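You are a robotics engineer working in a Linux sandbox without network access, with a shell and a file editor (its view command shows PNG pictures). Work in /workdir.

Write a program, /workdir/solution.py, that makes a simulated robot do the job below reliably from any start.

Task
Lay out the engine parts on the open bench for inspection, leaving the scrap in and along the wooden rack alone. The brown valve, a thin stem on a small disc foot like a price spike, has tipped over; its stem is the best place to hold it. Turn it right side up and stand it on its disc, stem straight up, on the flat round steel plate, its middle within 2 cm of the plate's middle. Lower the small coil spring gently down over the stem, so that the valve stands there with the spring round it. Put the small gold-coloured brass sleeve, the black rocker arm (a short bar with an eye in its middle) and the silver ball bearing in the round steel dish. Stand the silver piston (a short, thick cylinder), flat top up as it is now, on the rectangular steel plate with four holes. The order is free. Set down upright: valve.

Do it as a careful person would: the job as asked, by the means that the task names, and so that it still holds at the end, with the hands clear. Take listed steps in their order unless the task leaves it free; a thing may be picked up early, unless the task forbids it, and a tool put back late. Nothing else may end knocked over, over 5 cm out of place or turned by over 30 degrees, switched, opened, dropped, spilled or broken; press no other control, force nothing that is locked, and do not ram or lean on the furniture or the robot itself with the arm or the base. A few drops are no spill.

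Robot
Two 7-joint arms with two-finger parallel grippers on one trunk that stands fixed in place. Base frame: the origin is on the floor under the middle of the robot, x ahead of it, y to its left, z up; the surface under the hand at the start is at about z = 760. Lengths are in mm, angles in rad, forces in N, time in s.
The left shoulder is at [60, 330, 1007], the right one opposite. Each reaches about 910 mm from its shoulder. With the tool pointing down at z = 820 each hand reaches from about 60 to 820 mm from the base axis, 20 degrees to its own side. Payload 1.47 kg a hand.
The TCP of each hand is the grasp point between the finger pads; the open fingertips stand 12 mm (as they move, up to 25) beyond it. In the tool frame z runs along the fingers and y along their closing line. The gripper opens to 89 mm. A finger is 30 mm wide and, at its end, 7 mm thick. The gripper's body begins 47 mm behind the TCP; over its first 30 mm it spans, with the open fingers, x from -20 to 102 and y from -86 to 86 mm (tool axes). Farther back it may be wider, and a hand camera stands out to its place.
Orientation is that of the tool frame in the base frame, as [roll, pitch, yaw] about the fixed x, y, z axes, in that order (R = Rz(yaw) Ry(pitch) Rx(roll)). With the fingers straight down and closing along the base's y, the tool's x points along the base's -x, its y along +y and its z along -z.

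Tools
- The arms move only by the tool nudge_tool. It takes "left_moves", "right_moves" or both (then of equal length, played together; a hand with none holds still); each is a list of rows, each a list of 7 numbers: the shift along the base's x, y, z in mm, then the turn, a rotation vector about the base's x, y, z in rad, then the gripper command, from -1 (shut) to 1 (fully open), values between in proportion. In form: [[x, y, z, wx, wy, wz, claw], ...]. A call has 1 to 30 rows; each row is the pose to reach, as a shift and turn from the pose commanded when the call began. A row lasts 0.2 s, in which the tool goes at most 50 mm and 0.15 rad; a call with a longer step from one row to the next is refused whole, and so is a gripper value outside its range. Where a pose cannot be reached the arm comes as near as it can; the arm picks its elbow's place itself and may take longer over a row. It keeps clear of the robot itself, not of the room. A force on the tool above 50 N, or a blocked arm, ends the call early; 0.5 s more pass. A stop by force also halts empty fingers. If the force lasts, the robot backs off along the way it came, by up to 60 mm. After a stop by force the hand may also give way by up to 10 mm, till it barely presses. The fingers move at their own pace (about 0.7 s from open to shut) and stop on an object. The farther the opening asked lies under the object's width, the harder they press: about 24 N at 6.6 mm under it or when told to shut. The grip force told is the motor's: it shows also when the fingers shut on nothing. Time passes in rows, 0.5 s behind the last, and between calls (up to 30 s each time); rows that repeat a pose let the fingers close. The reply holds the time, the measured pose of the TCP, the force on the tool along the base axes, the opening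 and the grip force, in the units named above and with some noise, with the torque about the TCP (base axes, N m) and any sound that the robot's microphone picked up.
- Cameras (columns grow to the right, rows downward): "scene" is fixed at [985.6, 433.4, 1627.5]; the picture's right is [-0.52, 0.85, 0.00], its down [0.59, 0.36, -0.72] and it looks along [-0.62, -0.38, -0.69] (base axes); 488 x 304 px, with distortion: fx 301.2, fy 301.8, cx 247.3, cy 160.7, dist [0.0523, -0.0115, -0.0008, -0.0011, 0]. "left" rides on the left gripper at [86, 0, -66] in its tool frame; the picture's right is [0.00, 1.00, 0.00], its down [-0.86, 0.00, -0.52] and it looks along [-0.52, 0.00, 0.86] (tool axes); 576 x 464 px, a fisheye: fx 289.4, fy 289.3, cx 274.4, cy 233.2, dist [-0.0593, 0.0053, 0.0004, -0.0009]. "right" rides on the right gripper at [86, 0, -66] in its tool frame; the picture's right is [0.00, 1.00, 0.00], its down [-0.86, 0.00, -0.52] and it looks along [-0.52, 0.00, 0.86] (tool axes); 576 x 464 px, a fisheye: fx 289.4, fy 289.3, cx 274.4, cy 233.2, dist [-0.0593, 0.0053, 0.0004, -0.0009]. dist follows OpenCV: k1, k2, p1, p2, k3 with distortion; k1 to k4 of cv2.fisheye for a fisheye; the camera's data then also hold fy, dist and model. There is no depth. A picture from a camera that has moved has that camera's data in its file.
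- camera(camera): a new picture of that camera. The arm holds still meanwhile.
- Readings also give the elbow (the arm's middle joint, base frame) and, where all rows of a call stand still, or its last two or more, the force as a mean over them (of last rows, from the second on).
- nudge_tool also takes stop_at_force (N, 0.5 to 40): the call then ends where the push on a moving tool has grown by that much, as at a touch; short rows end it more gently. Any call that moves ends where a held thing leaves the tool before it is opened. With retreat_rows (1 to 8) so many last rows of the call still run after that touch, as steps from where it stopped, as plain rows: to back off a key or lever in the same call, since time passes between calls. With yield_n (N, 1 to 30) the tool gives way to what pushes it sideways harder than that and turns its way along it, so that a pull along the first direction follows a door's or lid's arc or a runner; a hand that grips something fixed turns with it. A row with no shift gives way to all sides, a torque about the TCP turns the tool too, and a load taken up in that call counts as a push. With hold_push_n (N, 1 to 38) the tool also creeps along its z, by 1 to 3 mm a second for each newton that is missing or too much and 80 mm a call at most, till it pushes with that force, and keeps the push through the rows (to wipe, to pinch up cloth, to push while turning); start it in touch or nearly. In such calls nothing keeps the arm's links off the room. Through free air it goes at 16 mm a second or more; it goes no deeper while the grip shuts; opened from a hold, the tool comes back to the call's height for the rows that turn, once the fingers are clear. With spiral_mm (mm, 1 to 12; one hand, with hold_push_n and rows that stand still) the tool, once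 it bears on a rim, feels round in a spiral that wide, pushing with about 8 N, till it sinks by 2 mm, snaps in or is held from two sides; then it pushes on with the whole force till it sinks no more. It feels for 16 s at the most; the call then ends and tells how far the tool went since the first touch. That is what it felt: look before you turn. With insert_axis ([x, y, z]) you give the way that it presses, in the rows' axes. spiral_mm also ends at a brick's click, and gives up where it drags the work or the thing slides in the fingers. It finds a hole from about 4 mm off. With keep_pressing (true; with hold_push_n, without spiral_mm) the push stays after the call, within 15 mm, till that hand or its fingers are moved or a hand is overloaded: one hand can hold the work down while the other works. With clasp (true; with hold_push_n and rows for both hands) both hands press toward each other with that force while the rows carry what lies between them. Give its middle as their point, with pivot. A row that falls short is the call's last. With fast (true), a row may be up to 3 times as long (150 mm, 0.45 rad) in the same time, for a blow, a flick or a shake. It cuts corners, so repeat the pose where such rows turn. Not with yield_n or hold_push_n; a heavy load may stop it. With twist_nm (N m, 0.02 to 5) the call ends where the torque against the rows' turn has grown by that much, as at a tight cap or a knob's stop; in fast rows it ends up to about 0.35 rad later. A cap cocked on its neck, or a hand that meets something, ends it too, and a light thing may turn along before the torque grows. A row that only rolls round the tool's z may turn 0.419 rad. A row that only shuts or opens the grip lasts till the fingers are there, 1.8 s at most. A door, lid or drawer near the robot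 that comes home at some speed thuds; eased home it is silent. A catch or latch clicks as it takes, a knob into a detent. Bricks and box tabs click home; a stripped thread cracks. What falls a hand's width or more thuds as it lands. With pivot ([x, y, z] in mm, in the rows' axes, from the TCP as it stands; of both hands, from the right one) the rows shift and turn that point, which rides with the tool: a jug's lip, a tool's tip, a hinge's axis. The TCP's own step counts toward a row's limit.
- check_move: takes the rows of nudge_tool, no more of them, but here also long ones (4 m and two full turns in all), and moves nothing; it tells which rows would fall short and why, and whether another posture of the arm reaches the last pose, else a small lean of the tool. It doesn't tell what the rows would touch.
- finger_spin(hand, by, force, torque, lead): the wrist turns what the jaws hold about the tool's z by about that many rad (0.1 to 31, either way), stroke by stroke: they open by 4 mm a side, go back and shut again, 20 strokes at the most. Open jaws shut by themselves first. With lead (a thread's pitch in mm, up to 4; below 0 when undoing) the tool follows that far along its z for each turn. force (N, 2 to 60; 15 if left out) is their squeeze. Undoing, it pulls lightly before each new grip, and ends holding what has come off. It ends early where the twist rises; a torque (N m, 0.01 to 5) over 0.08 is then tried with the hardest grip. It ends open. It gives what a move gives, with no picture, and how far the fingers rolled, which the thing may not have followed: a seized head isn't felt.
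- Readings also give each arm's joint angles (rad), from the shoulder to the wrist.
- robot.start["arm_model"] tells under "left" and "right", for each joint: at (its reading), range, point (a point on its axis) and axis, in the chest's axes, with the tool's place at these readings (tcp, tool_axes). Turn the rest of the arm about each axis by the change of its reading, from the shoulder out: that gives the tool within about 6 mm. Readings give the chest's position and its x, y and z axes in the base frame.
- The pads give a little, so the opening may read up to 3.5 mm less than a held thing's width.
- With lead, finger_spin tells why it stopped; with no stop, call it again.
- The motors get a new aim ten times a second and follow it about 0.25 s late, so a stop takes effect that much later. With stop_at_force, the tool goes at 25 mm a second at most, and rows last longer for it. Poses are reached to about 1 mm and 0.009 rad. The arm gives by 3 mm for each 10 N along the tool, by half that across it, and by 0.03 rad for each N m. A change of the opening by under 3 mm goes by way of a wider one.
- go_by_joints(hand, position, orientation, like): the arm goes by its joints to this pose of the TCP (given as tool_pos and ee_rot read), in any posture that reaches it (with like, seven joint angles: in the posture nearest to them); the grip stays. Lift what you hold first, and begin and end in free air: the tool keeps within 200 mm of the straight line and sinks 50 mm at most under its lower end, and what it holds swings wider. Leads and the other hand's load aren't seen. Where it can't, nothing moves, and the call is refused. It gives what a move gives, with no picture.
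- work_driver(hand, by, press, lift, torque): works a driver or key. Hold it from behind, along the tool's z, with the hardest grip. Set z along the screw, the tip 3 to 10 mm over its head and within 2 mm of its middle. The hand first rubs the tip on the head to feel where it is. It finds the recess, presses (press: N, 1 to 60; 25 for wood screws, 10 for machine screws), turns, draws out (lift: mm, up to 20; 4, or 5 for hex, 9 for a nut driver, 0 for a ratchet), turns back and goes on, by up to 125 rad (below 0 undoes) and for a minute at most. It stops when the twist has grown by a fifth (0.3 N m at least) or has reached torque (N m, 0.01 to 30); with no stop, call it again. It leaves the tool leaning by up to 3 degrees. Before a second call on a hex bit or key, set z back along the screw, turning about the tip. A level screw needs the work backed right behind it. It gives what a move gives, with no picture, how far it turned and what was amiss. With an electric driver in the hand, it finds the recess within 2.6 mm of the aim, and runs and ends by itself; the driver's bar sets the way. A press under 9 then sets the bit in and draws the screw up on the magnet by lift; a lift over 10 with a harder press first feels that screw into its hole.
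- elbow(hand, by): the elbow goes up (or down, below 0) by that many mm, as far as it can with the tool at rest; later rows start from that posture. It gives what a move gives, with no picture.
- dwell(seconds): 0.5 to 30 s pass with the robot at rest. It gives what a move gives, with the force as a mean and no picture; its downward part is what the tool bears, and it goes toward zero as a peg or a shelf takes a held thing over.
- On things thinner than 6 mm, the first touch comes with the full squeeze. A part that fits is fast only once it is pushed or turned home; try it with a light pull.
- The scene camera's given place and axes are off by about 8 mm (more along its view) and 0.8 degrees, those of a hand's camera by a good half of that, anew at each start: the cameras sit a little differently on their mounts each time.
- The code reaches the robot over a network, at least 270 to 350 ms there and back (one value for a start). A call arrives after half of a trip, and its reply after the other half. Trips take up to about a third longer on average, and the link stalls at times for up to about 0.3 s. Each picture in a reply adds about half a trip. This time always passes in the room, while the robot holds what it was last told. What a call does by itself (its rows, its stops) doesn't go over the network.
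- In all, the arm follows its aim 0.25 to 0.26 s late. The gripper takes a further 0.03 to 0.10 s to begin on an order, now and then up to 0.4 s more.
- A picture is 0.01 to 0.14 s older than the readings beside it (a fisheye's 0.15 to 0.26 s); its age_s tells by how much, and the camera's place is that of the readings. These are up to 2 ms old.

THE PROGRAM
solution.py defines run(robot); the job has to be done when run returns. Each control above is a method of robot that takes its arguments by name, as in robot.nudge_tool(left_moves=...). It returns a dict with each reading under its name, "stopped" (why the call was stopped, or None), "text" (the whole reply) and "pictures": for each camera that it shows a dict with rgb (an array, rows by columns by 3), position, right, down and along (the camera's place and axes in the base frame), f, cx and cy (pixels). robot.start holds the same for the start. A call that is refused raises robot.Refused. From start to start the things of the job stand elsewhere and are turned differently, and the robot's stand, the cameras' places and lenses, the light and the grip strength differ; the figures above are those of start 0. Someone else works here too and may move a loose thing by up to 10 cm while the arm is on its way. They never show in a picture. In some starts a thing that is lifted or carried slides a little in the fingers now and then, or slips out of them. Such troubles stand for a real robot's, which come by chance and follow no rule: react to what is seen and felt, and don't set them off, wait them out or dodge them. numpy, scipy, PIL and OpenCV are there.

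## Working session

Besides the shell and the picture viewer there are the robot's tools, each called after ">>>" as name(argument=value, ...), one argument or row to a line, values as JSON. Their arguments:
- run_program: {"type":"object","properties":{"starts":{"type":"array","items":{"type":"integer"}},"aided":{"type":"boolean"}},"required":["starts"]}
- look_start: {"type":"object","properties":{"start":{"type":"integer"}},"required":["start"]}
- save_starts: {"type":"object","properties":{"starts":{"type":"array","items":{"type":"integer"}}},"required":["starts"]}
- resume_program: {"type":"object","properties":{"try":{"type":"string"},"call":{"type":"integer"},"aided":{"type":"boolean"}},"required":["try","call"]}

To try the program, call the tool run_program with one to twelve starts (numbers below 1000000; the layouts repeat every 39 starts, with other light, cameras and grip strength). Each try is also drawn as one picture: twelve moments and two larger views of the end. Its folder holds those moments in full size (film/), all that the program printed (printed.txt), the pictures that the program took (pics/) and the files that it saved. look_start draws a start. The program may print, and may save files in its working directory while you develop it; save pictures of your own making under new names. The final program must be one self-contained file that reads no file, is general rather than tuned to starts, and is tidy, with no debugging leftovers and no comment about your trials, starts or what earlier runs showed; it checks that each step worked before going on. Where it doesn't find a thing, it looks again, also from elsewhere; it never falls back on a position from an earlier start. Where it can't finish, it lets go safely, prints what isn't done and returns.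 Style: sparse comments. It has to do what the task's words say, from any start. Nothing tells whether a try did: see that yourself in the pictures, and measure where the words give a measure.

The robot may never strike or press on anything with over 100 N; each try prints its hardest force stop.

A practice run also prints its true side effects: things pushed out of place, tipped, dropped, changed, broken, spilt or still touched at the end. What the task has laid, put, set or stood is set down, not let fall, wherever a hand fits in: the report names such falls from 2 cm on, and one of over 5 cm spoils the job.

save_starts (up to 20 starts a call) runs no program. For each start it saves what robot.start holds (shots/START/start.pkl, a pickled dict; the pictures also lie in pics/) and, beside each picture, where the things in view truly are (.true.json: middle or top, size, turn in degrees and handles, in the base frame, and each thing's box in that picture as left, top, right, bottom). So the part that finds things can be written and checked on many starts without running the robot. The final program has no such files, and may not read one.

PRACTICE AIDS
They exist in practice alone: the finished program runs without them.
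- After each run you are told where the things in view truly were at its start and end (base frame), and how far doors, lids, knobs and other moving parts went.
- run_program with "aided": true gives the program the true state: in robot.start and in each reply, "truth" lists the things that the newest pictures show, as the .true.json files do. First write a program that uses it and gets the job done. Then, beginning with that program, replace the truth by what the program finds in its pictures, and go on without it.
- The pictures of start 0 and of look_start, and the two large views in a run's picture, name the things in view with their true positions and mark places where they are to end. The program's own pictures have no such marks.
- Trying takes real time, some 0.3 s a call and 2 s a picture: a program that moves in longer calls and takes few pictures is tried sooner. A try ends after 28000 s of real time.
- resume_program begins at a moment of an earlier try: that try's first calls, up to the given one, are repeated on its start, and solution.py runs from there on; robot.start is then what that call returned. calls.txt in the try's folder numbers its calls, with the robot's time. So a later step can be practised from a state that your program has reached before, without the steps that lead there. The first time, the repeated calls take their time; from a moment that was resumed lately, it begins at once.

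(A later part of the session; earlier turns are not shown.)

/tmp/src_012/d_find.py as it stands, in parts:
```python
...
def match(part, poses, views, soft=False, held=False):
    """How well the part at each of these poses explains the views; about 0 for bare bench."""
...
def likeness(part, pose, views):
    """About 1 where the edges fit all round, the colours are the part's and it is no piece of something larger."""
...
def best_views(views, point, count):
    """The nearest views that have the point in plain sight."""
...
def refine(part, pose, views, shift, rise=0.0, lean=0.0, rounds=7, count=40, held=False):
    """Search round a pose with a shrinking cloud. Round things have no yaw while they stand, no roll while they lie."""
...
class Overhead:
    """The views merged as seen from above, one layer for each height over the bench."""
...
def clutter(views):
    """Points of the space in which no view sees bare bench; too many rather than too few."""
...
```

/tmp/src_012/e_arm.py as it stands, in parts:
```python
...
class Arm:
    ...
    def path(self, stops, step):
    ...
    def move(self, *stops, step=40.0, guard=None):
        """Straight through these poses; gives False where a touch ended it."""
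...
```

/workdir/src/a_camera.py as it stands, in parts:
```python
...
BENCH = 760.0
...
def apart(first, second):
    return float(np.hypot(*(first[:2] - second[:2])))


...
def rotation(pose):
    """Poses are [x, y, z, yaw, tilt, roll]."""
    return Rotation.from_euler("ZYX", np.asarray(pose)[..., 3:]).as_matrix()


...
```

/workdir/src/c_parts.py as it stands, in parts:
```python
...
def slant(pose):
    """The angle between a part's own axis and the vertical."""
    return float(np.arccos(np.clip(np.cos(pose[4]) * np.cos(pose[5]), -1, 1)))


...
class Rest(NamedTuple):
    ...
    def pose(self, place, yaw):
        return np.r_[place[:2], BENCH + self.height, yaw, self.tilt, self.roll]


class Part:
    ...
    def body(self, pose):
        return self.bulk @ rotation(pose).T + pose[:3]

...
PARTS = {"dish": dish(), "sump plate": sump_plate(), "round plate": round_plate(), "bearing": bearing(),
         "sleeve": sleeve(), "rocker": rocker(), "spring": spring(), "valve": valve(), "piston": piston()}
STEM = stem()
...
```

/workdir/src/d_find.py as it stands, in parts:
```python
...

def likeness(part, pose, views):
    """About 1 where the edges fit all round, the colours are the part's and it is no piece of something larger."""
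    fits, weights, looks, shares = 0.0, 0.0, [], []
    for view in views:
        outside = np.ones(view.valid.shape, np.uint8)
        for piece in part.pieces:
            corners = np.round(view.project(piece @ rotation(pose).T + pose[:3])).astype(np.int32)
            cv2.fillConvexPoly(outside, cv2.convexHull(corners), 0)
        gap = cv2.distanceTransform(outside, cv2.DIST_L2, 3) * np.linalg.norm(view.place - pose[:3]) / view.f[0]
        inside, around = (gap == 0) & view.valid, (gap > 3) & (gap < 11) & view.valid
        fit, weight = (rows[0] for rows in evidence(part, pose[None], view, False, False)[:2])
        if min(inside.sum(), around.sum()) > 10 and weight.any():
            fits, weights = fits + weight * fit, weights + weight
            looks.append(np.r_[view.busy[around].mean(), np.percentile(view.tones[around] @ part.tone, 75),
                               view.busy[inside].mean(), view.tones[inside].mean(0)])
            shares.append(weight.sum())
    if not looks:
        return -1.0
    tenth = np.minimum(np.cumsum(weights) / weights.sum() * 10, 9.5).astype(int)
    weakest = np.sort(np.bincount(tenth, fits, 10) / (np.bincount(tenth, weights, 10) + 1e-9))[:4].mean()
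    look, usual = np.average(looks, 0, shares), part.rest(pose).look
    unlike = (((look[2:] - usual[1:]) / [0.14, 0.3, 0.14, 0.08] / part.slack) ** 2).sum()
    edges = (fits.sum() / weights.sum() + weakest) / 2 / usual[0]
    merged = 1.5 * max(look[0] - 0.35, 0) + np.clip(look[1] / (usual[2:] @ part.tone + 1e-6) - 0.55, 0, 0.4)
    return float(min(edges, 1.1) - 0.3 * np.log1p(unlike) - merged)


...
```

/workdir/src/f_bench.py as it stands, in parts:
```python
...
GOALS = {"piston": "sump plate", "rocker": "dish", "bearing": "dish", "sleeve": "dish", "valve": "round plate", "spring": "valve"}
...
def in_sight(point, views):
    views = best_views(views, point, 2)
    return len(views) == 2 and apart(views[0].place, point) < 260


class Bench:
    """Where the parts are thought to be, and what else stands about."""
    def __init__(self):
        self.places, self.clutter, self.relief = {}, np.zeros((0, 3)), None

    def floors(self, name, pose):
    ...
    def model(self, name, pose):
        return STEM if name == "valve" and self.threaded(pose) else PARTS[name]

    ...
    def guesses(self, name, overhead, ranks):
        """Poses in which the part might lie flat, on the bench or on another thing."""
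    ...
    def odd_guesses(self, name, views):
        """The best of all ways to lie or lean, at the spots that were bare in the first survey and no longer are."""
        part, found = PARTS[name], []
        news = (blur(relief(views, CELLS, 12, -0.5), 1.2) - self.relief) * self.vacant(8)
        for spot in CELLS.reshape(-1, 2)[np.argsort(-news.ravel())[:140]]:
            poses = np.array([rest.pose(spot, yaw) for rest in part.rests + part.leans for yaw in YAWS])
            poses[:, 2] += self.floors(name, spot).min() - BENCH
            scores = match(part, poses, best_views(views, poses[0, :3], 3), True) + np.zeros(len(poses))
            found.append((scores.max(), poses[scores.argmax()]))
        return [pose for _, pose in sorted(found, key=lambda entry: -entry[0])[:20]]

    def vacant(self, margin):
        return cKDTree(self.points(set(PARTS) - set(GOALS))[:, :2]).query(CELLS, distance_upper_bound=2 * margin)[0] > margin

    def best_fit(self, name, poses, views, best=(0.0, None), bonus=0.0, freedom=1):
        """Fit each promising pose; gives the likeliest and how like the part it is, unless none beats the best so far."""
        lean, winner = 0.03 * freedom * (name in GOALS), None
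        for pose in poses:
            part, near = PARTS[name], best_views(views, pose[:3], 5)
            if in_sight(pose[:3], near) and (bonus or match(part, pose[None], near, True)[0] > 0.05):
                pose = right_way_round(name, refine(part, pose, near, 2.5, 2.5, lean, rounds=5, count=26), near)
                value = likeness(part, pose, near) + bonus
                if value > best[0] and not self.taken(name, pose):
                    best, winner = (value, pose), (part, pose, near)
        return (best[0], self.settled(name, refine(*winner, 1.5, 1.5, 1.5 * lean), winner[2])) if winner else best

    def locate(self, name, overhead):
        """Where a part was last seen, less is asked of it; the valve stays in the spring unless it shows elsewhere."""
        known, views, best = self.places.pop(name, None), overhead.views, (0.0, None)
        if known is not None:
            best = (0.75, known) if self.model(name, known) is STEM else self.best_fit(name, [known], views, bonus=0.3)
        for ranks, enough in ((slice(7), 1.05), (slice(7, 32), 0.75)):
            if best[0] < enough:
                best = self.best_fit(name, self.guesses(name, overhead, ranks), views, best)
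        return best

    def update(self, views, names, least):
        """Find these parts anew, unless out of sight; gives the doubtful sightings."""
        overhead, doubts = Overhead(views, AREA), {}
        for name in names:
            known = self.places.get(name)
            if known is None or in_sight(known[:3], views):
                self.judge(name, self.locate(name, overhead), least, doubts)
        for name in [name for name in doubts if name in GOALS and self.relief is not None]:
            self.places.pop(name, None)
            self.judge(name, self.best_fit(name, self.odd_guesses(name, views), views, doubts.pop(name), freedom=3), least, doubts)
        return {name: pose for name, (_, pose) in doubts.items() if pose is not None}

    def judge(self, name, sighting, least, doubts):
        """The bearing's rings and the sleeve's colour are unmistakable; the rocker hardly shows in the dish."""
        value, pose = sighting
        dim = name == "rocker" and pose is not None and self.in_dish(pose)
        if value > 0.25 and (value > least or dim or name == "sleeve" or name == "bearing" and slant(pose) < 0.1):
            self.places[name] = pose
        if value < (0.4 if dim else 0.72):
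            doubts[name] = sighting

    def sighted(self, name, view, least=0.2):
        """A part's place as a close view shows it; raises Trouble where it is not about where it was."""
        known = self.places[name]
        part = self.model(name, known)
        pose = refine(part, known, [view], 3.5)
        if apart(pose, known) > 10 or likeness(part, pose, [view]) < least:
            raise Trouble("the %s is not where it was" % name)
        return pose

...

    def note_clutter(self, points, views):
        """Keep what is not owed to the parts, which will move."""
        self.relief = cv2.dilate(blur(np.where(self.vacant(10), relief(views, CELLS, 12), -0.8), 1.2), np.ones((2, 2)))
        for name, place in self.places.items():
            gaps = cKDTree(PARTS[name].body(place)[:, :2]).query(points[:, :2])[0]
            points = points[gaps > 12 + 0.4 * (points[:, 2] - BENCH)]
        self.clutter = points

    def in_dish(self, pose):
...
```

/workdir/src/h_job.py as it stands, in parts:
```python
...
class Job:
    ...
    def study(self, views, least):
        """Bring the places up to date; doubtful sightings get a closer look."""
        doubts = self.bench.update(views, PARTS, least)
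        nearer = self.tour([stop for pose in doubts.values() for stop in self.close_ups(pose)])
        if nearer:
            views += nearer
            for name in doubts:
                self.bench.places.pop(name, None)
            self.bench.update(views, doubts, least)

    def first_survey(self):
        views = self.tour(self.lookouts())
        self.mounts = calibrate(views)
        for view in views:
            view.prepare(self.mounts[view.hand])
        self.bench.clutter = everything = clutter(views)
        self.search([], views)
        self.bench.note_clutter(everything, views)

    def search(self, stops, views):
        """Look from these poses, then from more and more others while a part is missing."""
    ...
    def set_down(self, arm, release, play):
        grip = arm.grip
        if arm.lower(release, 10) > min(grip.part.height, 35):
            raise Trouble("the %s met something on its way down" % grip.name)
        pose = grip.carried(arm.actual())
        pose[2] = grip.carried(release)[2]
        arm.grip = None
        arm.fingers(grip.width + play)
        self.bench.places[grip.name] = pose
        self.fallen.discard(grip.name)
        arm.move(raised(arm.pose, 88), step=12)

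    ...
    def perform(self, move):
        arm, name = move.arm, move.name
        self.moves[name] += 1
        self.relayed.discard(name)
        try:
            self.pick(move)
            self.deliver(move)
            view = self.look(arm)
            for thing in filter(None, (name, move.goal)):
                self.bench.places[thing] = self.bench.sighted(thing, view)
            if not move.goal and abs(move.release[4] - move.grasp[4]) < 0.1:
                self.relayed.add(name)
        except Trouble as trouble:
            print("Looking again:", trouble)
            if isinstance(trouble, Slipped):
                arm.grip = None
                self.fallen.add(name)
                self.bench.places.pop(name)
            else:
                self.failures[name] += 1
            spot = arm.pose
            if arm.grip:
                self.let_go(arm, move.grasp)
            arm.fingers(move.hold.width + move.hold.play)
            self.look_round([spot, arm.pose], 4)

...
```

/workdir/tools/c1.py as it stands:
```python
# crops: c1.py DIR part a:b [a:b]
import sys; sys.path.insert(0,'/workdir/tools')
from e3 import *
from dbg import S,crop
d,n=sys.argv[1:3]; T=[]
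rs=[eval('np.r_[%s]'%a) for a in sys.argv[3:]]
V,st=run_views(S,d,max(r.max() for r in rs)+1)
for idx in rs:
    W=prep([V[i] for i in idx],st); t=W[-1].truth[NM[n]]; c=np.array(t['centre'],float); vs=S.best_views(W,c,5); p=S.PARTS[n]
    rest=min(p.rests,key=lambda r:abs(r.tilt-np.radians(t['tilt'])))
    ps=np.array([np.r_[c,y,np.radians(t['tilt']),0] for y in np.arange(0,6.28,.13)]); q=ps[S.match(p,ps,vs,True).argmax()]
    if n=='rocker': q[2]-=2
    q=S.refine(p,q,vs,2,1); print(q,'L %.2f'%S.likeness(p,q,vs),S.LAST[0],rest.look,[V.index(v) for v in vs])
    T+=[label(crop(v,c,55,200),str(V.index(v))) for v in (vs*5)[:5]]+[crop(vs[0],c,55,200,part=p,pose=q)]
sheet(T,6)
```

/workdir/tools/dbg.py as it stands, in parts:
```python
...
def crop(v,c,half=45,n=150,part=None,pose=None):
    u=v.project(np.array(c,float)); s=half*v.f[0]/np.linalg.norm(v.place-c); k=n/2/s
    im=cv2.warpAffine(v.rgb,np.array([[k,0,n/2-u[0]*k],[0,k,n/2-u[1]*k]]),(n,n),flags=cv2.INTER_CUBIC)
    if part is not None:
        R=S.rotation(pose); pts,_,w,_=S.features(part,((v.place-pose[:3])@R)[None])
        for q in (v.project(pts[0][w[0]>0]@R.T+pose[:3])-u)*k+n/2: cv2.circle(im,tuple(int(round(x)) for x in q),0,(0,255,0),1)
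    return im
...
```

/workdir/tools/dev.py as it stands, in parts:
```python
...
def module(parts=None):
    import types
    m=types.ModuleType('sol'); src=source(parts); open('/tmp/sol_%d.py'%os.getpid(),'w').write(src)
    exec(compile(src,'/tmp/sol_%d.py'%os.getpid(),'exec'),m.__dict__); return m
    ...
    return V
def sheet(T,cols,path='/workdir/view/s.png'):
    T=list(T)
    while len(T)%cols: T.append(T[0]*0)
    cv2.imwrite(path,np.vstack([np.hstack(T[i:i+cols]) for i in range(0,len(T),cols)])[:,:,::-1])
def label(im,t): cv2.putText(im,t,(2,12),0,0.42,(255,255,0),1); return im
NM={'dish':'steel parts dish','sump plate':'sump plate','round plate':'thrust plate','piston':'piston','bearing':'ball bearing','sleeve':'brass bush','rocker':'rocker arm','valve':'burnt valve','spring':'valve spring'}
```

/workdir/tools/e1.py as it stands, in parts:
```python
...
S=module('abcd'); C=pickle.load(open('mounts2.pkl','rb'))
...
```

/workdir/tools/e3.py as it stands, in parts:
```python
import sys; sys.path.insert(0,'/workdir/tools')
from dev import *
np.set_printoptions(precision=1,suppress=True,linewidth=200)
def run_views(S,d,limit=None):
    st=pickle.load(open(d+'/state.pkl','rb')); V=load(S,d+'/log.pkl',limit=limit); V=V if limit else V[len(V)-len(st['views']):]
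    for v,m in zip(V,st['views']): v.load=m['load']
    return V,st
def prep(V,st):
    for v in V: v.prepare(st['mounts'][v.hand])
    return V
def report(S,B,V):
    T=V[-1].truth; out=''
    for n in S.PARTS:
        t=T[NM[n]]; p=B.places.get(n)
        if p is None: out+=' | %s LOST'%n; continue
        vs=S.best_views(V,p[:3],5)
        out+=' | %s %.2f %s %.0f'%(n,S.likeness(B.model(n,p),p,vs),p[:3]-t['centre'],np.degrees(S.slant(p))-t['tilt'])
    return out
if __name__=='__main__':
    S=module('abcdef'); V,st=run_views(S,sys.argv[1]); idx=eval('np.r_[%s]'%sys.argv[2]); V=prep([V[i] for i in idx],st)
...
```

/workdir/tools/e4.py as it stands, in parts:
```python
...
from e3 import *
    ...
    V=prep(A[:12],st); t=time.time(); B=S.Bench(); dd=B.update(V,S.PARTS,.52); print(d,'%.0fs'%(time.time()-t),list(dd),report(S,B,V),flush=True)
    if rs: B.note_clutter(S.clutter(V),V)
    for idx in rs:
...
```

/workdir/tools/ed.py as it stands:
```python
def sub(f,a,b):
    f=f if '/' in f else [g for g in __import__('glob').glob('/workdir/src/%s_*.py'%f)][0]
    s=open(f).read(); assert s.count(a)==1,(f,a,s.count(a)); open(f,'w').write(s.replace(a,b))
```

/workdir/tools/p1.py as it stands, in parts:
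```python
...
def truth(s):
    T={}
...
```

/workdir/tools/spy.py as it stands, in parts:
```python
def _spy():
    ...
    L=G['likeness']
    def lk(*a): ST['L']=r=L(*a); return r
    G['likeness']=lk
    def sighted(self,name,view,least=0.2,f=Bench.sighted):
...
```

```bash
cd /workdir; grep -v -E "lower|opening" runs/013_start68/notes.txt | sed -E 's/(dish|sump plate|round plate|bearing|sleeve|rocker|piston) [01]\.[0-9]+  \|//g' | cut -c1-260 | sed -n '24,110p'
```

```text
 258.7    sighted bearing L0.84 e[ 1.8 -1.   0. ] dt0 pic 33
 267.4    sighted bearing L0.53 e[ 1.4 -1.5  0. ] dt0 pic 34
 280.2    held e[-25.  -12.5  -1.6] dt0 lean -0.00 [ -0.8  -0.  -20.5]
 288.6    sighted bearing L1.01 e[ 0.9 -1.3  0. ] dt0 pic 36
 288.6 MOVE bearing left -> dish cost 5 [575.  77. 786.] 2.62 0.00 [582. 228. 790.] 3.41 0.00 (42, 14, 0) cpu 94
 301.1    sighted bearing L0.90 e[-0.4 -0.7  0. ] dt0 pic 37
 309.6    sighted bearing L0.72 e[-1.3  0.1  0. ] dt0 pic 38
 316.3    sighted dish L1.00 e[-0.1 -1.4  0. ] dt0 pic 39
 318.6    held e[-29.9  -6.7   0. ] dt0 lean -0.00 [  0.5  -0.  -20.6]
 327.7    sighted bearing L0.92 e[ 0.8 -1.5  0. ] dt0 pic 40
 327.7    sighted dish L1.04 e[ 0.4 -1.1  0. ] dt0 pic 40
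 327.7 MOVE sleeve left -> dish cost 35 [427.  18. 789.] 4.45 0.00 [558. 196. 793.] 4.01 0.00 (22, 14, 0) cpu 105
 345.1    sighted sleeve L0.99 e[ 2.  -0.9  0. ] dt0 pic 41
 353.6    sighted sleeve L0.74 e[ 1.6 -1.9  0. ] dt0 pic 42
 360.7    sighted dish L0.99 e[ 1.4 -1.4  0. ] dt0 pic 43
 363.1    held e[-19.6 -22.5   0.8] dt1 lean -0.00 [ -0.    0.1 -19.6]
 372.0    sighted sleeve L0.77 e[ 1.2 -1.4  0. ] dt0 pic 44
 372.0    sighted dish L1.02 e[ 1.1 -0.3  0. ] dt0 pic 44
 372.0 MOVE valve left -> round plate cost 1 [456. -70. 820.] 2.09 0.00 [379. 157. 826.] 2.62 0.00 (5, 14, 0) cpu 107
 380.2    sighted valve L0.83 e[-0.8  0.5  0. ] dt0 pic 45
 388.7    sighted valve L0.94 e[-1.   0.3  0. ] dt0 pic 46
 396.6    sighted round plate L1.05 e[ 0.2 -0.8  0. ] dt0 pic 47
 398.9    held e[-28.8  14.1  -1.4] dt2 lean 0.03 [  0.5   1.1 -25.8]
 407.6    sighted valve L0.60 e[-0.1 -0.6  0.4] dt2 pic 48
 407.6    sighted round plate L0.93 e[ 0.3 -0.8  0. ] dt0 pic 48
 407.6 MOVE spring right -> valve cost 0 [ 413. -319.  798.] -2.88 0.00 [382. 155. 807.] -2.88 0.00 (23, 14, 0) cpu 109
 417.8    sighted spring L0.99 e[ 1.2 -1.5  0. ] dt0 pic 49
 426.5    sighted spring L0.99 e[ 0.7 -1.6  0. ] dt0 pic 50
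 436.9    sighted valve L0.76 e[-0.4 -1.7  0.4] dt2 pic 51
 440.6    held e[-29.1 -11.   -3. ] dt1 lean 0.01 [  1.2   1.9 -19.6]
 451.4    sighted spring L0.53 e[ 1.4 -2.3  0.1] dt1 pic 52
 451.4    sighted valve L0.79 e[ 0.8 -1.7  0.4] dt2 pic 52
 475.6 UPDATE 5 views:    bearing 0.75 e[-0.4 -0.9  0. ] dt0 |  rocker 0.51 e[ 0.4 -0.3 -3. ] dt0 | spring 0.67 e[ 0.9 -0.4  0. ] dt0 | valve 0.75 e[ 0.8 -1.7  0.4] dt2 |  spring 0.67 e[ 0.9 -0.4  0. ] dt0 cpu 154
 511.6 UPDATE 7 views: spring 0.28 e[ 0.9 -1.1  0. ] dt0 | spring 0.28 e[ 0.9 -1.1  0. ] dt0 cpu 180
 564.0 UPDATE 14 views:    bearing 0.70 e[-0.4 -0.7  0. ] dt0 |  rocker 0.53 e[ 0.2 -1.  -3. ] dt0 | spring 0.35 e[ 0.9 -0.6  0. ] dt0 | valve 0.35 e[-0.2  0.6  0. ] dt0 |  bearing 0.70 e[-0.4 -0.7  0. ] dt0 | spring 0.35 e[ 0.9 -0.6  0. ] dt0 | valve 0.35 e[-
 618.9 UPDATE 20 views: bearing 0.50 e[ 0.2 -0.6  0. ] dt0 | spring 0.21 e[ 0.5 -1.8 -3. ] dt0 | valve 0.28 e[356.5 266.7 -33.7] dt98 | bearing 0.52 e[ 0.2 -0.6  0. ] dt0 | spring 0.23 e[ 0.6 -0.1 -3. ] dt0 | valve 0.28 e[356.5 266.7 -33.7] dt98 cpu 346
 688.8 UPDATE 32 views:      rocker 0.59 e[ 0.4 -1.4 -3. ] dt0 | spring 0.30 e[201.8  67.3 -20.9] dt4 | valve 0.49 e[357.  265.8 -33.7] dt98 |  spring 0.30 e[201.8  67.3 -20.9] dt4 | valve 0.49 e[357.  265.8 -33.7] dt98 cpu 422
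 729.9 UPDATE 34 views: spring 0.28 e[202.8  67.4 -19.9] dt1 | valve 0.49 e[357.  265.8 -33.7] dt98 | spring 0.28 e[202.8  67.4 -19.9] dt1 | valve 0.49 e[357.  265.8 -33.7] dt98 cpu 482
 800.3 UPDATE 46 views:      rocker 0.56 e[ 0.3 -1.4 -3. ] dt0 | spring 0.28 e[202.8  67.4 -19.9] dt1 | valve 0.79 e[356.7 266.  -33.7] dt98 |  spring 0.28 e[202.8  67.4 -19.9] dt1 cpu 551
 839.9 UPDATE 48 views: spring 0.23 e[204.9  68.9 -19.4] dt1 | spring 0.23 e[204.9  68.9 -19.4] dt1 cpu 601
 839.9 MOVE valve left -> None cost 159 [747. 425. 787.] 3.49 0.00 [448. 242. 787.] 4.19 0.00 (5, 14, 0) cpu 603
 875.8    sighted valve L0.71 e[357.2 265.5 -33.7] dt98 pic 101
 885.0    sighted valve L0.20 e[356.  264.1 -33.7] dt98 pic 102
 897.3    held e[50.  51.3 -6.7] dt100 lean -1.75 [  7.5   1.3 -18.6]
 905.2    sighted valve L0.67 e[ 64.3  71.7 -32.3] dt101 pic 104
 905.2 MOVE valve left -> round plate cost 28 [450. 248. 791.] 4.20 -0.42 [405. 163. 816.] 0.26 1.33 (5, 14, 0) cpu 607
 913.4    sighted valve L0.60 e[ 64.5  72.  -32.3] dt101 pic 105
 922.6    sighted FAIL valve L-0.10 e[ 64.5  72.  -32.3] dt101 pic 106
 922.6   TROUBLE in pick the valve is not where it was
 943.1 UPDATE 4 views:   round plate 0.58 e[-1.1  0.3  0. ] dt0 |   rocker 0.54 e[-0.1  0.1 -3. ] dt0 | spring 0.47 e[ 0.8  0.3 -3. ] dt0 | valve 0.72 e[ 64.6  74.7 -25.7] dt94 | spring 0.52 e[ 0.8  0.2 -3. ] dt0 | valve 0.72 e[ 64.6  74.7 -25.7] dt94 cpu 658
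 994.0 UPDATE 10 views: round plate 0.35 e[-1.1 -0.2  0. ] dt0 | spring 0.33 e[-0.3 -0.1 -1.1] dt0 | valve 0.55 e[ 63.1  74.4 -33.7] dt98 | spring 0.33 e[-0.3 -0.1 -1.6] dt1 | valve 0.55 e[ 63.1  74.4 -33.7] dt98 cpu 705
1050.3 UPDATE 18 views:   round plate 0.35 e[-1.1 -0.2  0. ] dt0 | bearing 0.77 e[-0.2 -0.9  0. ] dt0 |  rocker 0.62 e[ 0.3 -1.2 -3. ] dt0 | spring 0.35 e[-0.1 -0.1 -0.7] dt0 | valve 0.83 e[ 63.   74.2 -33.7] dt98 |  spring 0.35 e[-0.1 -0.1 -0.7] dt0 cpu 762
1097.7 UPDATE 22 views: round plate 0.34 e[-1.4 -0.3  0. ] dt0 | spring 0.39 e[-0.4 -0.1 -0.9] dt0 | spring 0.39 e[-0.4 -0.1 -0.9] dt0 cpu 800
1168.0 UPDATE 34 views:   round plate 0.34 e[-1.4 -0.3  0. ] dt0 |   rocker 0.77 e[ 0.5 -1.7 -3. ] dt0 | spring 0.39 e[-0.4 -0.1 -0.9] dt0 | valve 0.90 e[ 63.1  74.3 -33.7] dt98 |  spring 0.39 e[-0.4 -0.1 -0.9] dt0 cpu 871
1215.2 UPDATE 38 views: round plate 0.28 e[347.9  43.3   0. ] dt0 | spring 0.41 e[-0.4 -0.2 -0.2] dt1 | spring 0.41 e[-0.4 -0.2 -0.2] dt1 cpu 923
1287.3 UPDATE 50 views:   round plate 0.27 e[347.5  42.7   0. ] dt0 |   rocker 0.75 e[ 0.6 -1.6 -3. ] dt0 | spring 0.41 e[-0.4 -0.2 -0.2] dt1 | valve 0.92 e[ 63.2  74.  -33.7] dt98 |  spring 0.41 e[-0.4 -0.2 -0.2] dt1 cpu 996
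1335.7 UPDATE 54 views: round plate 0.34 e[348.8  44.2   0. ] dt0 | spring 0.41 e[-0.4 -0.2 -0.2] dt1 | spring 0.41 e[-0.4 -0.2 -0.2] dt1 cpu 1053
1335.7 MOVE valve left -> None cost 36 [446. 247. 790.] 4.23 -0.28 [635. 113. 807.] 3.93 1.43 (5, 14, 0) cpu 1056
1371.8    sighted valve L0.67 e[ 64.1  70.6 -33.7] dt98 pic 161
1380.7    sighted valve L-0.04 e[ 63.4  70.  -33.7] dt98 pic 162
1391.4    held e[255.9 -54.4  27.5] dt2 lean -1.46 [  8.5   1.3 -25.5]
1397.0    sighted valve L0.42 e[270.3 -20.2  -5.7] dt2 pic 164
1397.0 MOVE valve left -> None cost 34 [647. 139. 820.] 2.09 0.00 [652. 104. 820.] 2.09 0.00 (5, 14, 0) cpu 1061
1409.7    sighted FAIL valve L-1.06 e[270.3 -20.2  -5.7] dt2 pic 165
1409.7   TROUBLE in pick the valve is not where it was
1427.1 UPDATE 4 views:   round plate 0.76 e[-1.   0.1  0. ] dt0 |   rocker 0.53 e[ 0.1 -0.  -3. ] dt0 | spring 0.55 e[ 0.9  0.6 -3. ] dt0 | valve 0.36 e[268.  -22.3 -33.7] dt98 |  spring 0.55 e[ 0.9  0.6 -3. ] dt0 | valve 0.39 e[267.5 -22.3 -32.2] dt91 cpu 110
1472.1 UPDATE 8 views: spring 0.25 e[-0.1  0.1 -3. ] dt0 | valve 0.37 e[267.  -22.7 -33.7] dt98 | spring 0.25 e[-0.1  0.1 -3. ] dt0 | valve 0.38 e[267.1 -22.6 -33.7] dt98 cpu 1147
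1530.5 UPDATE 16 views:      rocker 0.38 e[ 0.4 -0.6 -3. ] dt0 | spring 0.41 e[-0.1  0.2 -3. ] dt0 | valve 0.37 e[267.  -22.7 -33.7] dt98 |  rocker 0.38 e[ 0.4 -0.6 -3. ] dt0 | spring 0.41 e[-0.1  0.2 -3. ] dt0 | valve 0.38 e[267.1 -22.6 -33.7] dt98 cpu 1233
1586.6 UPDATE 22 views: rocker 0.28 e[ 0.6 -0.8 -3. ] dt0 | spring 0.29 e[-0.1  0.2 -3. ] dt0 | valve 0.40 e[266.8 -22.6 -33.7] dt98 | rocker 0.28 e[ 0.6 -0.8 -3. ] dt0 | spring 0.29 e[-0.1  0.2 -3. ] dt0 | valve 0.42 e[267.  -22.3 -33.7] dt98 cpu 1305
1657.2 UPDATE 34 views:      rocker 0.60 e[ 0.6 -0.8 -3. ] dt0 | spring 0.39 e[-0.2  0.1 -3. ] dt0 | valve 0.40 e[266.8 -22.6 -33.7] dt98 |  spring 0.39 e[-0.2  0.1 -3. ] dt0 | valve 0.42 e[267.  -22.3 -33.7] dt98 cpu 1375
1704.4 UPDATE 38 views: spring 0.32 e[215.5  61.4 -20. ] dt6 | valve 0.42 e[266.9 -22.7 -33.7] dt98 | spring 0.32 e[215.5  61.4 -20. ] dt6 | valve 0.43 e[266.7 -22.5 -33.7] dt98 cpu 1438
1774.8 UPDATE 50 views:      rocker 0.61 e[ 0.5 -1.1 -3. ] dt0 | spring 0.32 e[215.5  61.4 -20. ] dt6 | valve 0.71 e[266.7 -22.6 -33.7] dt98 |  spring 0.32 e[215.5  61.4 -20. ] dt6 | valve 0.71 e[266.7 -22.6 -33.7] dt98 cpu 1520
1822.2 UPDATE 54 views: spring 0.23 e[-0.2  0.2 -3. ] dt0 | valve 0.52 e[267.1 -22.3 -33.7] dt98 | spring 0.23 e[-0.2  0.2 -3. ] dt0 | valve 0.52 e[267.1 -22.3 -33.7] dt98 cpu 1590
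1872.7 UPDATE 5 views:    bearing 0.78 e[-0.1 -0.5  0. ] dt0 |  rocker 0.50 e[ 0.4 -0.3 -3. ] dt0 | spring 0.25 e[ 0.7  0.3 -3. ] dt0 | valve 0.62 e[267.7 -22.8 -33.7] dt98 |  spring 0.32 e[ 4.  -1.8 -0.1] dt12 | valve 0.62 e[267.7 -22.8 -33.7] dt98 cpu 1637
1919.9 UPDATE 9 views: spring 0.24 e[ 0.3  0.4 -3. ] dt0 | valve 0.35 e[267.2 -22.6 -33.7] dt98 | spring 0.24 e[ 0.3  0.4 -3. ] dt0 | valve 0.38 e[267.3 -22.3 -33.7] dt98 cpu 1686
1977.3 UPDATE 16 views:      rocker 0.41 e[ 0.5 -0.5 -3. ] dt0 | spring 0.34 e[ 0.3  0.3 -3. ] dt0 | valve 0.35 e[267.2 -22.6 -33.7] dt98 |  spring 0.34 e[ 0.3  0.3 -3. ] dt0 | valve 0.38 e[267.3 -22.3 -33.7] dt98 cpu 1748
2024.7 UPDATE 20 views: spring 0.27 e[ 0.1  0.2 -3. ] dt0 | valve 0.37 e[267.2 -22.4 -33.7] dt98 | spring 0.27 e[ 0.1  0.2 -3. ] dt0 | valve 0.41 e[267.3 -22.3 -33.7] dt98 cpu 1797
2095.9 UPDATE 32 views:      rocker 0.53 e[ 0.8 -1.  -3. ] dt0 | spring 0.37 e[ 0.2  0.3 -3. ] dt0 | valve 0.37 e[267.2 -22.4 -33.7] dt98 |  spring 0.37 e[ 0.2  0.3 -3. ] dt0 | valve 0.41 e[267.3 -22.3 -33.7] dt98 cpu 1858
2143.7 UPDATE 36 views: spring 0.22 e[-0.2  0.5 -3. ] dt0 | valve 0.38 e[267.2 -22.4 -33.7] dt98 | spring 0.22 e[-0.2  0.5 -3. ] dt0 | valve 0.38 e[267.3 -22.2 -33.7] dt98 cpu 1902
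2214.2 UPDATE 48 views:      rocker 0.49 e[ 1.  -1.3 -3. ] dt0 | spring 0.22 e[-0.2  0.5 -3. ] dt0 | valve 0.38 e[267.2 -22.4 -33.7] dt98 |  spring 0.22 e[-0.2  0.5 -3. ] dt0 | valve 0.38 e[267.3 -22.2 -33.7] dt98 cpu 1969
2261.3 UPDATE 52 views: spring 0.35 e[234.3  61.3   7.8] dt4 | valve 0.35 e[267.1 -22.3 -33.7] dt98 | spring 0.35 e[234.3  61.3   7.8] dt4 | valve 0.38 e[268.2 -21.2 -33.7] dt98 cpu 2025
2295.2 END cpu 2025
```

View /workdir/runs/013_start68/film.png

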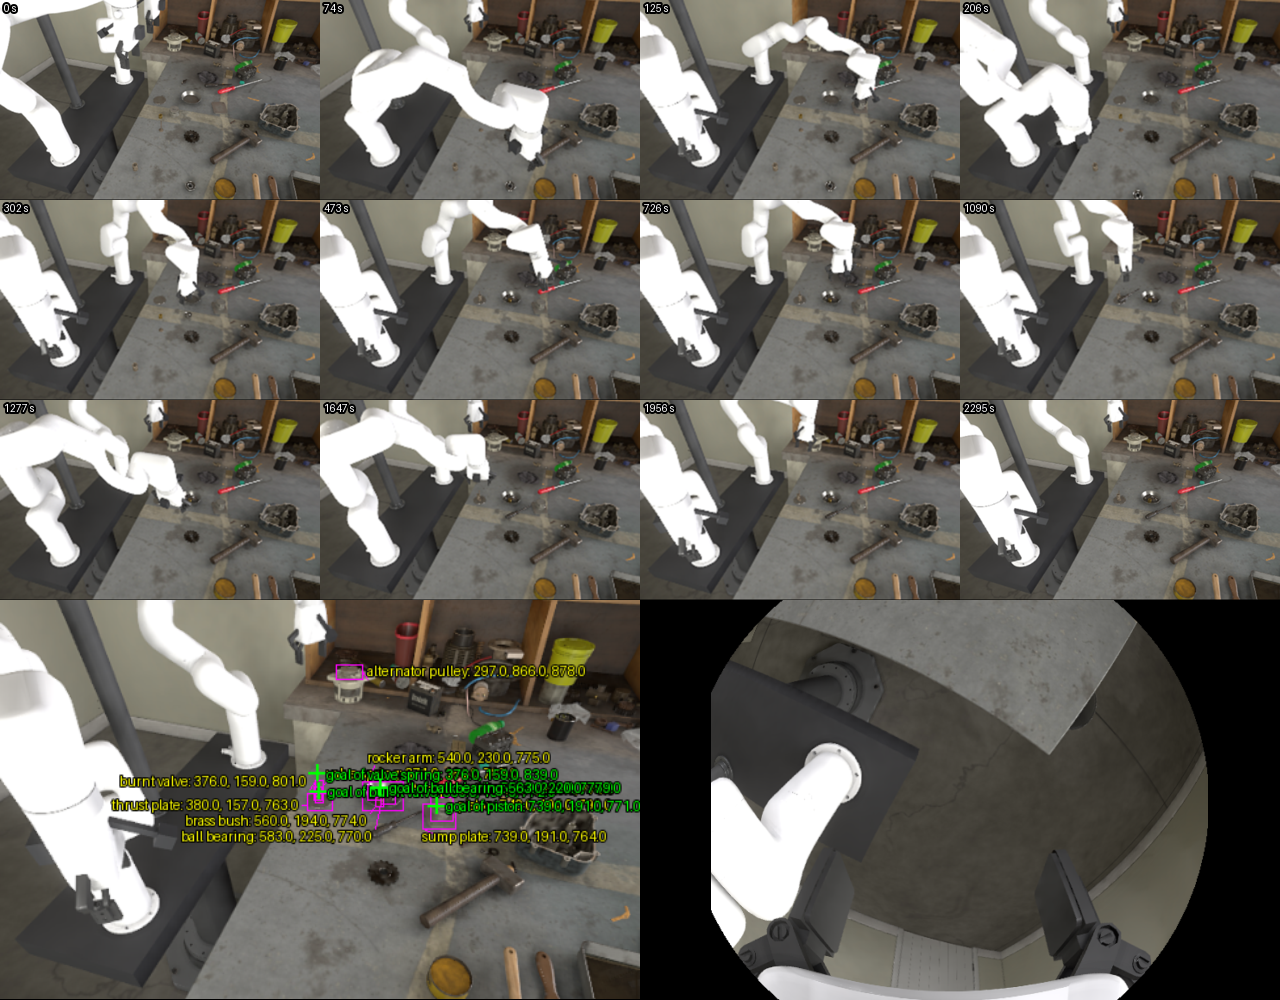

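```bash
cd /workdir && export OMP_NUM_THREADS=1 OPENBLAS_NUM_THREADS=1; for d in runs/013*/ runs/011*/; do echo $d $(grep UPDATE $d/notes.txt | tail -1 | grep -o -E "(spring|rocker|bearing|sleeve|round plate|piston) [01]\.[0-9]+"); done; python3 tools/c1.py runs/013_start68 spring 52:57 52:59; cp view/s.png /tmp/a.png; python3 - <<'E'
import sys; sys.path.insert(0,'/workdir/tools')
from e3 import *
from dbg import S,crop
V,st=run_views(S,'runs/013_start68',102); T=[]; p=S.PARTS['valve']
for idx in (range(12),range(52,100),range(100,101)):
    c=np.array([737,423,767.]); W=sorted([V[i] for i in idx],key=lambda v:np.linalg.norm(v.place-c))[:8]; W=prep(W,st); vs=S.best_views(W,c,5)
    ps=np.array([p.rests[1].pose(c,y) for y in np.arange(0,6.28,.1)]); q=S.refine(p,ps[S.match(p,ps,vs,True).argmax()],vs,3,1); print(q,S.likeness(p,q,vs),S.LAST[0],S.match(p,q[None],vs))
    T+=[label(crop(v,c,70,200),str(V.index(v))) for v in (vs*5)[:5]]+[crop(vs[0],c,70,200,part=p,pose=q)]
sheet(T,6)
cv2.imwrite('view/s.png',np.vstack([cv2.imread(f) for f in ('/tmp/a.png','view/s.png')]))
E
```

```text
runs/013_start111/ round plate 1.00 bearing 1.09 sleeve 1.15 rocker 0.94 spring 1.00 piston 1.21
runs/013_start133/ round plate 1.18 bearing 1.07 sleeve 1.03 rocker 0.66 spring 0.96 piston 1.27
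runs/013_start26/ round plate 1.21 bearing 1.04 sleeve 1.03 rocker 0.53 spring 0.77 piston 1.23
runs/013_start28/ round plate 1.25 bearing 0.94 sleeve 1.13 rocker 0.88 spring 1.14 piston 1.23
runs/013_start30/ round plate 1.32 bearing 0.97 sleeve 1.07 rocker 1.02 spring 1.07 piston 1.10
runs/013_start31/ round plate 1.19 bearing 0.74 sleeve 1.03 rocker 0.74 spring 1.04 piston 1.02
runs/013_start32/ round plate 1.28 bearing 0.94 sleeve 1.16 rocker 1.11 spring 1.09 piston 1.28
runs/013_start34/ round plate 1.33 bearing 0.90 sleeve 1.13 rocker 1.07 spring 1.37 piston 1.13
runs/013_start37/ round plate 1.17 bearing 0.90 sleeve 0.82 rocker 0.55 spring 1.03 piston 1.14
runs/013_start38/ round plate 1.26 bearing 1.09 sleeve 1.15 rocker 0.99 spring 1.15 piston 1.06
runs/013_start66/ round plate 1.20 bearing 0.85 sleeve 1.08 rocker 0.68 spring 1.07 piston 1.05
runs/013_start68/ spring 0.35 spring 0.35
runs/011_start11/ round plate 1.23 bearing 1.12 sleeve 1.22 rocker 1.01 spring 1.02 piston 1.19
runs/011_start12/ round plate 1.27 bearing 1.07 sleeve 1.02 rocker 0.78 spring 1.10 piston 1.13
runs/011_start17/ round plate 1.18 bearing 0.89 sleeve 1.12 rocker 0.62 spring 0.93 piston 1.23
runs/011_start19/ round plate 1.32 bearing 1.11 sleeve 1.24 rocker 1.19 spring 1.33 piston 1.03
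runs/011_start23/ round plate 1.10 bearing 1.15 sleeve 1.05 rocker 0.63 spring 0.92 piston 1.25
runs/011_start3/ round plate 1.25 bearing 1.13 sleeve 1.14 rocker 0.73 spring 1.19 piston 1.18
runs/011_start35/ round plate 0.97 bearing 1.06 sleeve 0.97 rocker 0.63 spring 1.02 piston 0.99
runs/011_start36/ round plate 1.24 bearing 1.08 sleeve 0.98 rocker 1.04 spring 1.02 piston 1.16
runs/011_start5/ round plate 1.22 bearing 1.19 sleeve 1.23 rocker 0.89 spring 1.04 piston 1.16
runs/011_start6/ round plate 1.13 bearing 1.18 sleeve 1.06 rocker 0.99 spring 1.12 piston 1.16
runs/011_start72/ round plate 1.30 bearing 0.85 sleeve 1.26 rocker 1.18 spring 1.28 piston 1.05
runs/011_start94/ round plate 1.14 bearing 0.00 sleeve 1.09 rocker 1.04 spring 1.10 piston 1.11
[381.92 156.65 787.08   0.13   0.     0.  ] L 0.37 [0.29 0.13 0.25 0.04 0.47 0.15 0.42 0.12] (0.31, 0.52, 0.3, 0.36, 0.11) [53, 52, 56]
[381.84 156.26 786.99   3.51   0.     0.  ] L 0.25 [0.28 0.11 0.23 0.05 0.46 0.12 0.42 0.12] (0.31, 0.52, 0.3, 0.36, 0.11) [58, 57, 53, 52, 56]
[737.93 422.13 767.81   0.38   1.71   0.  ] 0.14550429858445285 [0.42 0.12 0.36 0.05 0.55 0.46 0.19 0.06] [0.63]
[738.75 421.87 768.46   0.35   1.71   0.  ] 0.5294917368328393 [0.53 0.32 0.3  0.04 0.58 0.55 0.25 0.08] [0.78]
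[739.84 421.76 768.5    0.37   1.71   0.  ] 0.7128679517020886 [0.66 0.45 0.24 0.01 0.62 0.46 0.2  0.06] [0.87]
```

View /workdir/view/s.png

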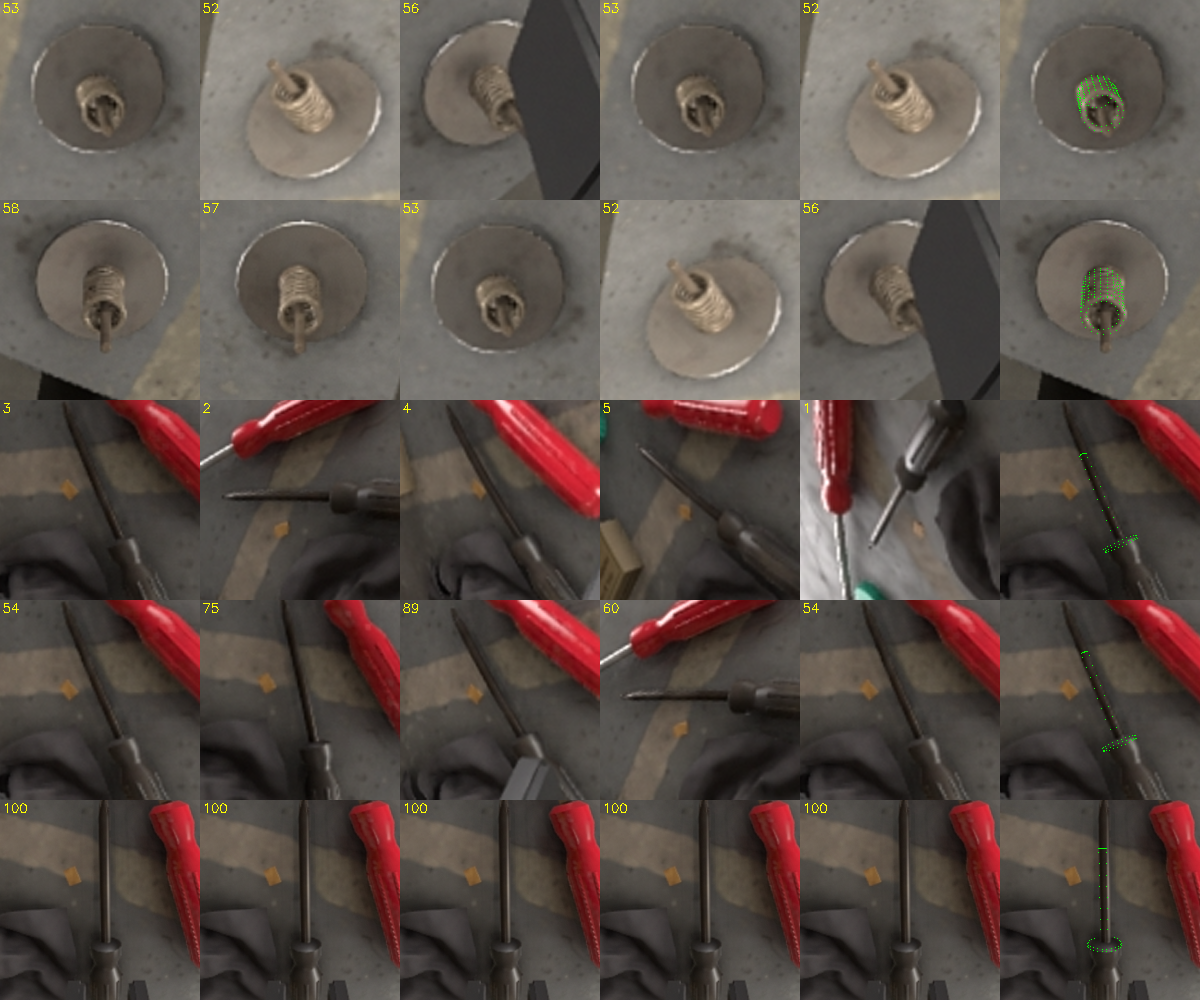

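```bash
cd /workdir && export OMP_NUM_THREADS=1 OPENBLAS_NUM_THREADS=1; python3 - <<'E'
import sys; sys.path.insert(0,'tools')
from ed import sub
sub('d','''def likeness(part, pose, views):
    """About 1 where the edges fit all round, the colours are the part's and it is no piece of something larger."""''','''def likeness(part, pose, views, alone=True):
    """About 1 where the edges fit all round, the colours are the part's and, if asked, it is no piece of something larger."""''')
sub('d','np.log1p(unlike) - merged)','np.log1p(unlike) - merged * alone)')
sub('f','''        self.places, self.clutter, self.relief = {}, np.zeros((0, 3)), None
''','''        self.places, self.trusted, self.clutter = {}, {}, np.zeros((0, 3))
        self.first_places, self.first_views, self.first_relief = {}, [], None

    def trust(self, name, pose):
        self.places[name] = self.trusted[name] = pose
''')
sub('f','1.2) - self.relief) * self.vacant(8)','1.2) - self.first_relief) * self.vacant(8)')
sub('f','''    def best_fit(self, name, poses, views, best=(0.0, None), bonus=0.0, freedom=1):''','''    def is_scrap(self, name, pose, views):
        """Whether the same thing showed here in the first survey, while the part lay elsewhere."""
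        movers = [place for other, place in self.first_places.items() if other == name or other in GOALS]
        if name not in self.first_places or any(apart(place, pose) < 35 for place in movers):
            return False
        then, now = (match(PARTS[name], pose[None], best_views(seen, pose[:3], 5)) for seen in (self.first_views, views))
        return then > 0.6 * now

    def merit(self, name, pose, views):
        """How like the part it is; less is asked where it is expected. The valve's stem has to end."""
        part, expected = PARTS[name], self.trusted.get(name)
        if expected is not None and apart(expected, pose) < 10 and abs(slant(expected) - slant(pose)) < 0.3:
            return likeness(part, pose, views, alone=False) + 0.3
        if self.is_scrap(name, pose, views):
            return 0.0
        if name == "valve":
            beyond = np.r_[pose[:3] + 29 * rotation(pose)[:, 2], pose[3:]]
            return likeness(part, pose, views) - max(match(STEM, beyond[None], views)[0] - 0.25, 0)
        return likeness(part, pose, views)

    def best_fit(self, name, poses, views, best=(0.0, None), freedom=1):''')
sub('f','''            if in_sight(pose[:3], near) and (bonus or match(part, pose[None], near, True)[0] > 0.05):''','''            if in_sight(pose[:3], near) and match(part, pose[None], near, True)[0] > 0.05:''')
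sub('f','''likeness(part, pose, near) + bonus''','''self.merit(name, pose, near)''')
sub('f','''        """Where a part was last seen, less is asked of it; the valve stays in the spring unless it shows elsewhere."""
        known, views, best = self.places.pop(name, None), overhead.views, (0.0, None)
        if known is not None:
            best = (0.75, known) if self.model(name, known) is STEM else self.best_fit(name, [known], views, bonus=0.3)
''','''        """Try where a part was last seen, then all over. The valve stays in the spring unless it shows elsewhere."""
        known, views = self.places.pop(name, self.trusted.get(name)), overhead.views
        if known is not None and self.model(name, known) is STEM:
            best = 0.75, known
        else:
            best = self.best_fit(name, [] if known is None else [known], views)
''')
sub('f','and self.relief is not None]','and self.first_views]')
sub('f','''            self.places[name] = pose
        if value < (0.4 if dim else 0.72):
            doubts[name] = sighting
''','''            self.places[name] = pose
        if value < (0.4 if dim else 0.72):
            doubts[name] = sighting
        else:
            self.trust(name, pose)
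''')
sub('f','likeness(part, pose, [view]) < least','likeness(part, pose, [view], alone=False) < least')
sub('f','''    def note_clutter(self, points, views):
        """Keep what is not owed to the parts, which will move."""
        self.relief = ''','''    def remember(self, views):
        """Keep the first survey, and of the clutter what is not owed to the parts, which will move."""
        self.first_places, self.first_views = dict(self.places), views
        self.first_relief = ''')
sub('f','''            gaps = cKDTree(PARTS[name].body(place)[:, :2]).query(points[:, :2])[0]
            points = points[gaps > 12 + 0.4 * (points[:, 2] - BENCH)]
        self.clutter = points
''','''            gaps = cKDTree(PARTS[name].body(place)[:, :2]).query(self.clutter[:, :2])[0]
            self.clutter = self.clutter[gaps > 12 + 0.4 * (self.clutter[:, 2] - BENCH)]
''')
sub('h','''        self.bench.clutter = everything = clutter(views)
        self.search([], views)
        self.bench.note_clutter(everything, views)''','''        self.bench.clutter = clutter(views)
        self.search([], views)
        self.bench.remember(views)''')
sub('h','''            for name in doubts:
                self.bench.places.pop(name, None)
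''','')
sub('h','''        self.bench.places[grip.name] = pose
''','''        self.bench.trust(grip.name, pose)
''')
sub('h','''                self.bench.places[thing] = self.bench.sighted(thing, view)''','''                self.bench.trust(thing, self.bench.sighted(thing, view))''')
sub('/workdir/tools/e4.py','B.note_clutter(S.clutter(V),V)','B.clutter=S.clutter(V); B.remember(V)')
sub('/workdir/tools/spy.py','def lk(*a): ST[\'L\']=r=L(*a)','def lk(*a,**k): ST[\'L\']=r=L(*a,**k)')
E
grep -n "relief\b" src/f_*.py src/h_*.py | cut -c1-150
cat > tools/m1.py <<'E'
# margins: best false candidate per part in the first surveys
import sys; sys.path.insert(0,'/workdir/tools')
from e3 import *
S=module('abcdef')
def one(d):
    try: V,st=run_views(S,d,12)
    except Exception as e: return None
    if len(V)<12 or any(v.tag!='survey' for v in V): return None
    V=prep(V,st); B=S.Bench(); O=S.Overhead(V,S.AREA); out=d[5:]
    for n in S.PARTS:
        c=np.array(V[-1].truth[NM[n]]['centre'],float); G=list(B.guesses(n,O,slice(20 if n in S.GOALS else 6)))
        a=B.best_fit(n,[g for g in G if S.apart(g,c)<15],V); b=B.best_fit(n,[g for g in G if S.apart(g,c)>45],V)
        if a[1] is not None: B.places[n]=a[1]
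        if a[0]-b[0]<0.45 or a[0]<.72: out+=' | %s %.2f vs %.2f %s'%(n,a[0],b[0],b[1] is not None and (b[1][:2].round(),round(S.slant(b[1]),1)))
    return out
if __name__=='__main__':
    from multiprocessing import Pool
    with Pool(2) as P:
        for r in P.imap(one,sorted(sum([glob.glob('runs/'+a) for a in sys.argv[1:]],[]))):
            if r: print(r,flush=True)
E
nohup python3 tools/m1.py '009_*' '01[0-3]_*' > /tmp/m1.txt 2>&1 &
sleep 570; cat /tmp/m1.txt
```

```text
src/f_bench.py:27:        self.first_places, self.first_views, self.first_relief = {}, [], None
src/f_bench.py:83:        news = (blur(relief(views, CELLS, 12, -0.5), 1.2) - self.first_relief) * self.vacant(8)
src/f_bench.py:176:        self.first_relief = cv2.dilate(blur(np.where(self.vacant(10), relief(views, CELLS, 12), -0.8), 1.2), np.ones((2, 2)))
009_start0
009_start16 | round plate 0.89 vs 0.45 (array([563., 331.]), 0.0) | valve 0.69 vs 0.01 (array([ 538., -291.]), 0.0)
010_start14
010_start15 | piston 0.85 vs 0.52 (array([ 343., -378.]), 0.0)
010_start16 | round plate 0.84 vs 0.45 (array([564., 330.]), 0.0)
010_start18
010_start20
010_start33 | bearing 0.36 vs 0.00 False | valve 0.69 vs 0.04 (array([767., 483.]), 1.7)
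011_start11
011_start12 | spring 0.74 vs 0.31 (array([ 690., -185.]), 1.6)
011_start17
011_start19
011_start23
011_start3
011_start35 | bearing 0.59 vs 0.00 False
011_start36
011_start5
011_start6
011_start72 | bearing 0.35 vs 0.00 False | valve 0.66 vs 0.00 False
011_start94
012_start1
012_start10 | sump plate 0.78 vs 0.34 (array([ 302., -122.]), 0.0) | bearing 0.71 vs 0.00 False | spring 0.67 vs 0.07 (array([ 856., -226.]), 0.0)
012_start13
012_start2
```

```bash
sleep 420; tail -n +25 /tmp/m1.txt; pgrep -f m1.py | wc -l
```

```text
012_start21
012_start22
012_start24
012_start25
012_start4 | spring 0.65 vs 0.25 (array([ 500., -392.]), 1.6)
012_start7
012_start8
012_start9
013_start111 | round plate 0.85 vs 0.43 (array([545., 305.]), 0.0) | bearing 0.31 vs 0.00 False | valve 0.57 vs 0.00 False
013_start133 | round plate 0.80 vs 0.44 (array([562., 331.]), 0.0)
013_start26
013_start28
013_start30
013_start31
013_start32 | bearing 0.65 vs 0.00 False
013_start34
013_start37
013_start38
013_start66
3
```

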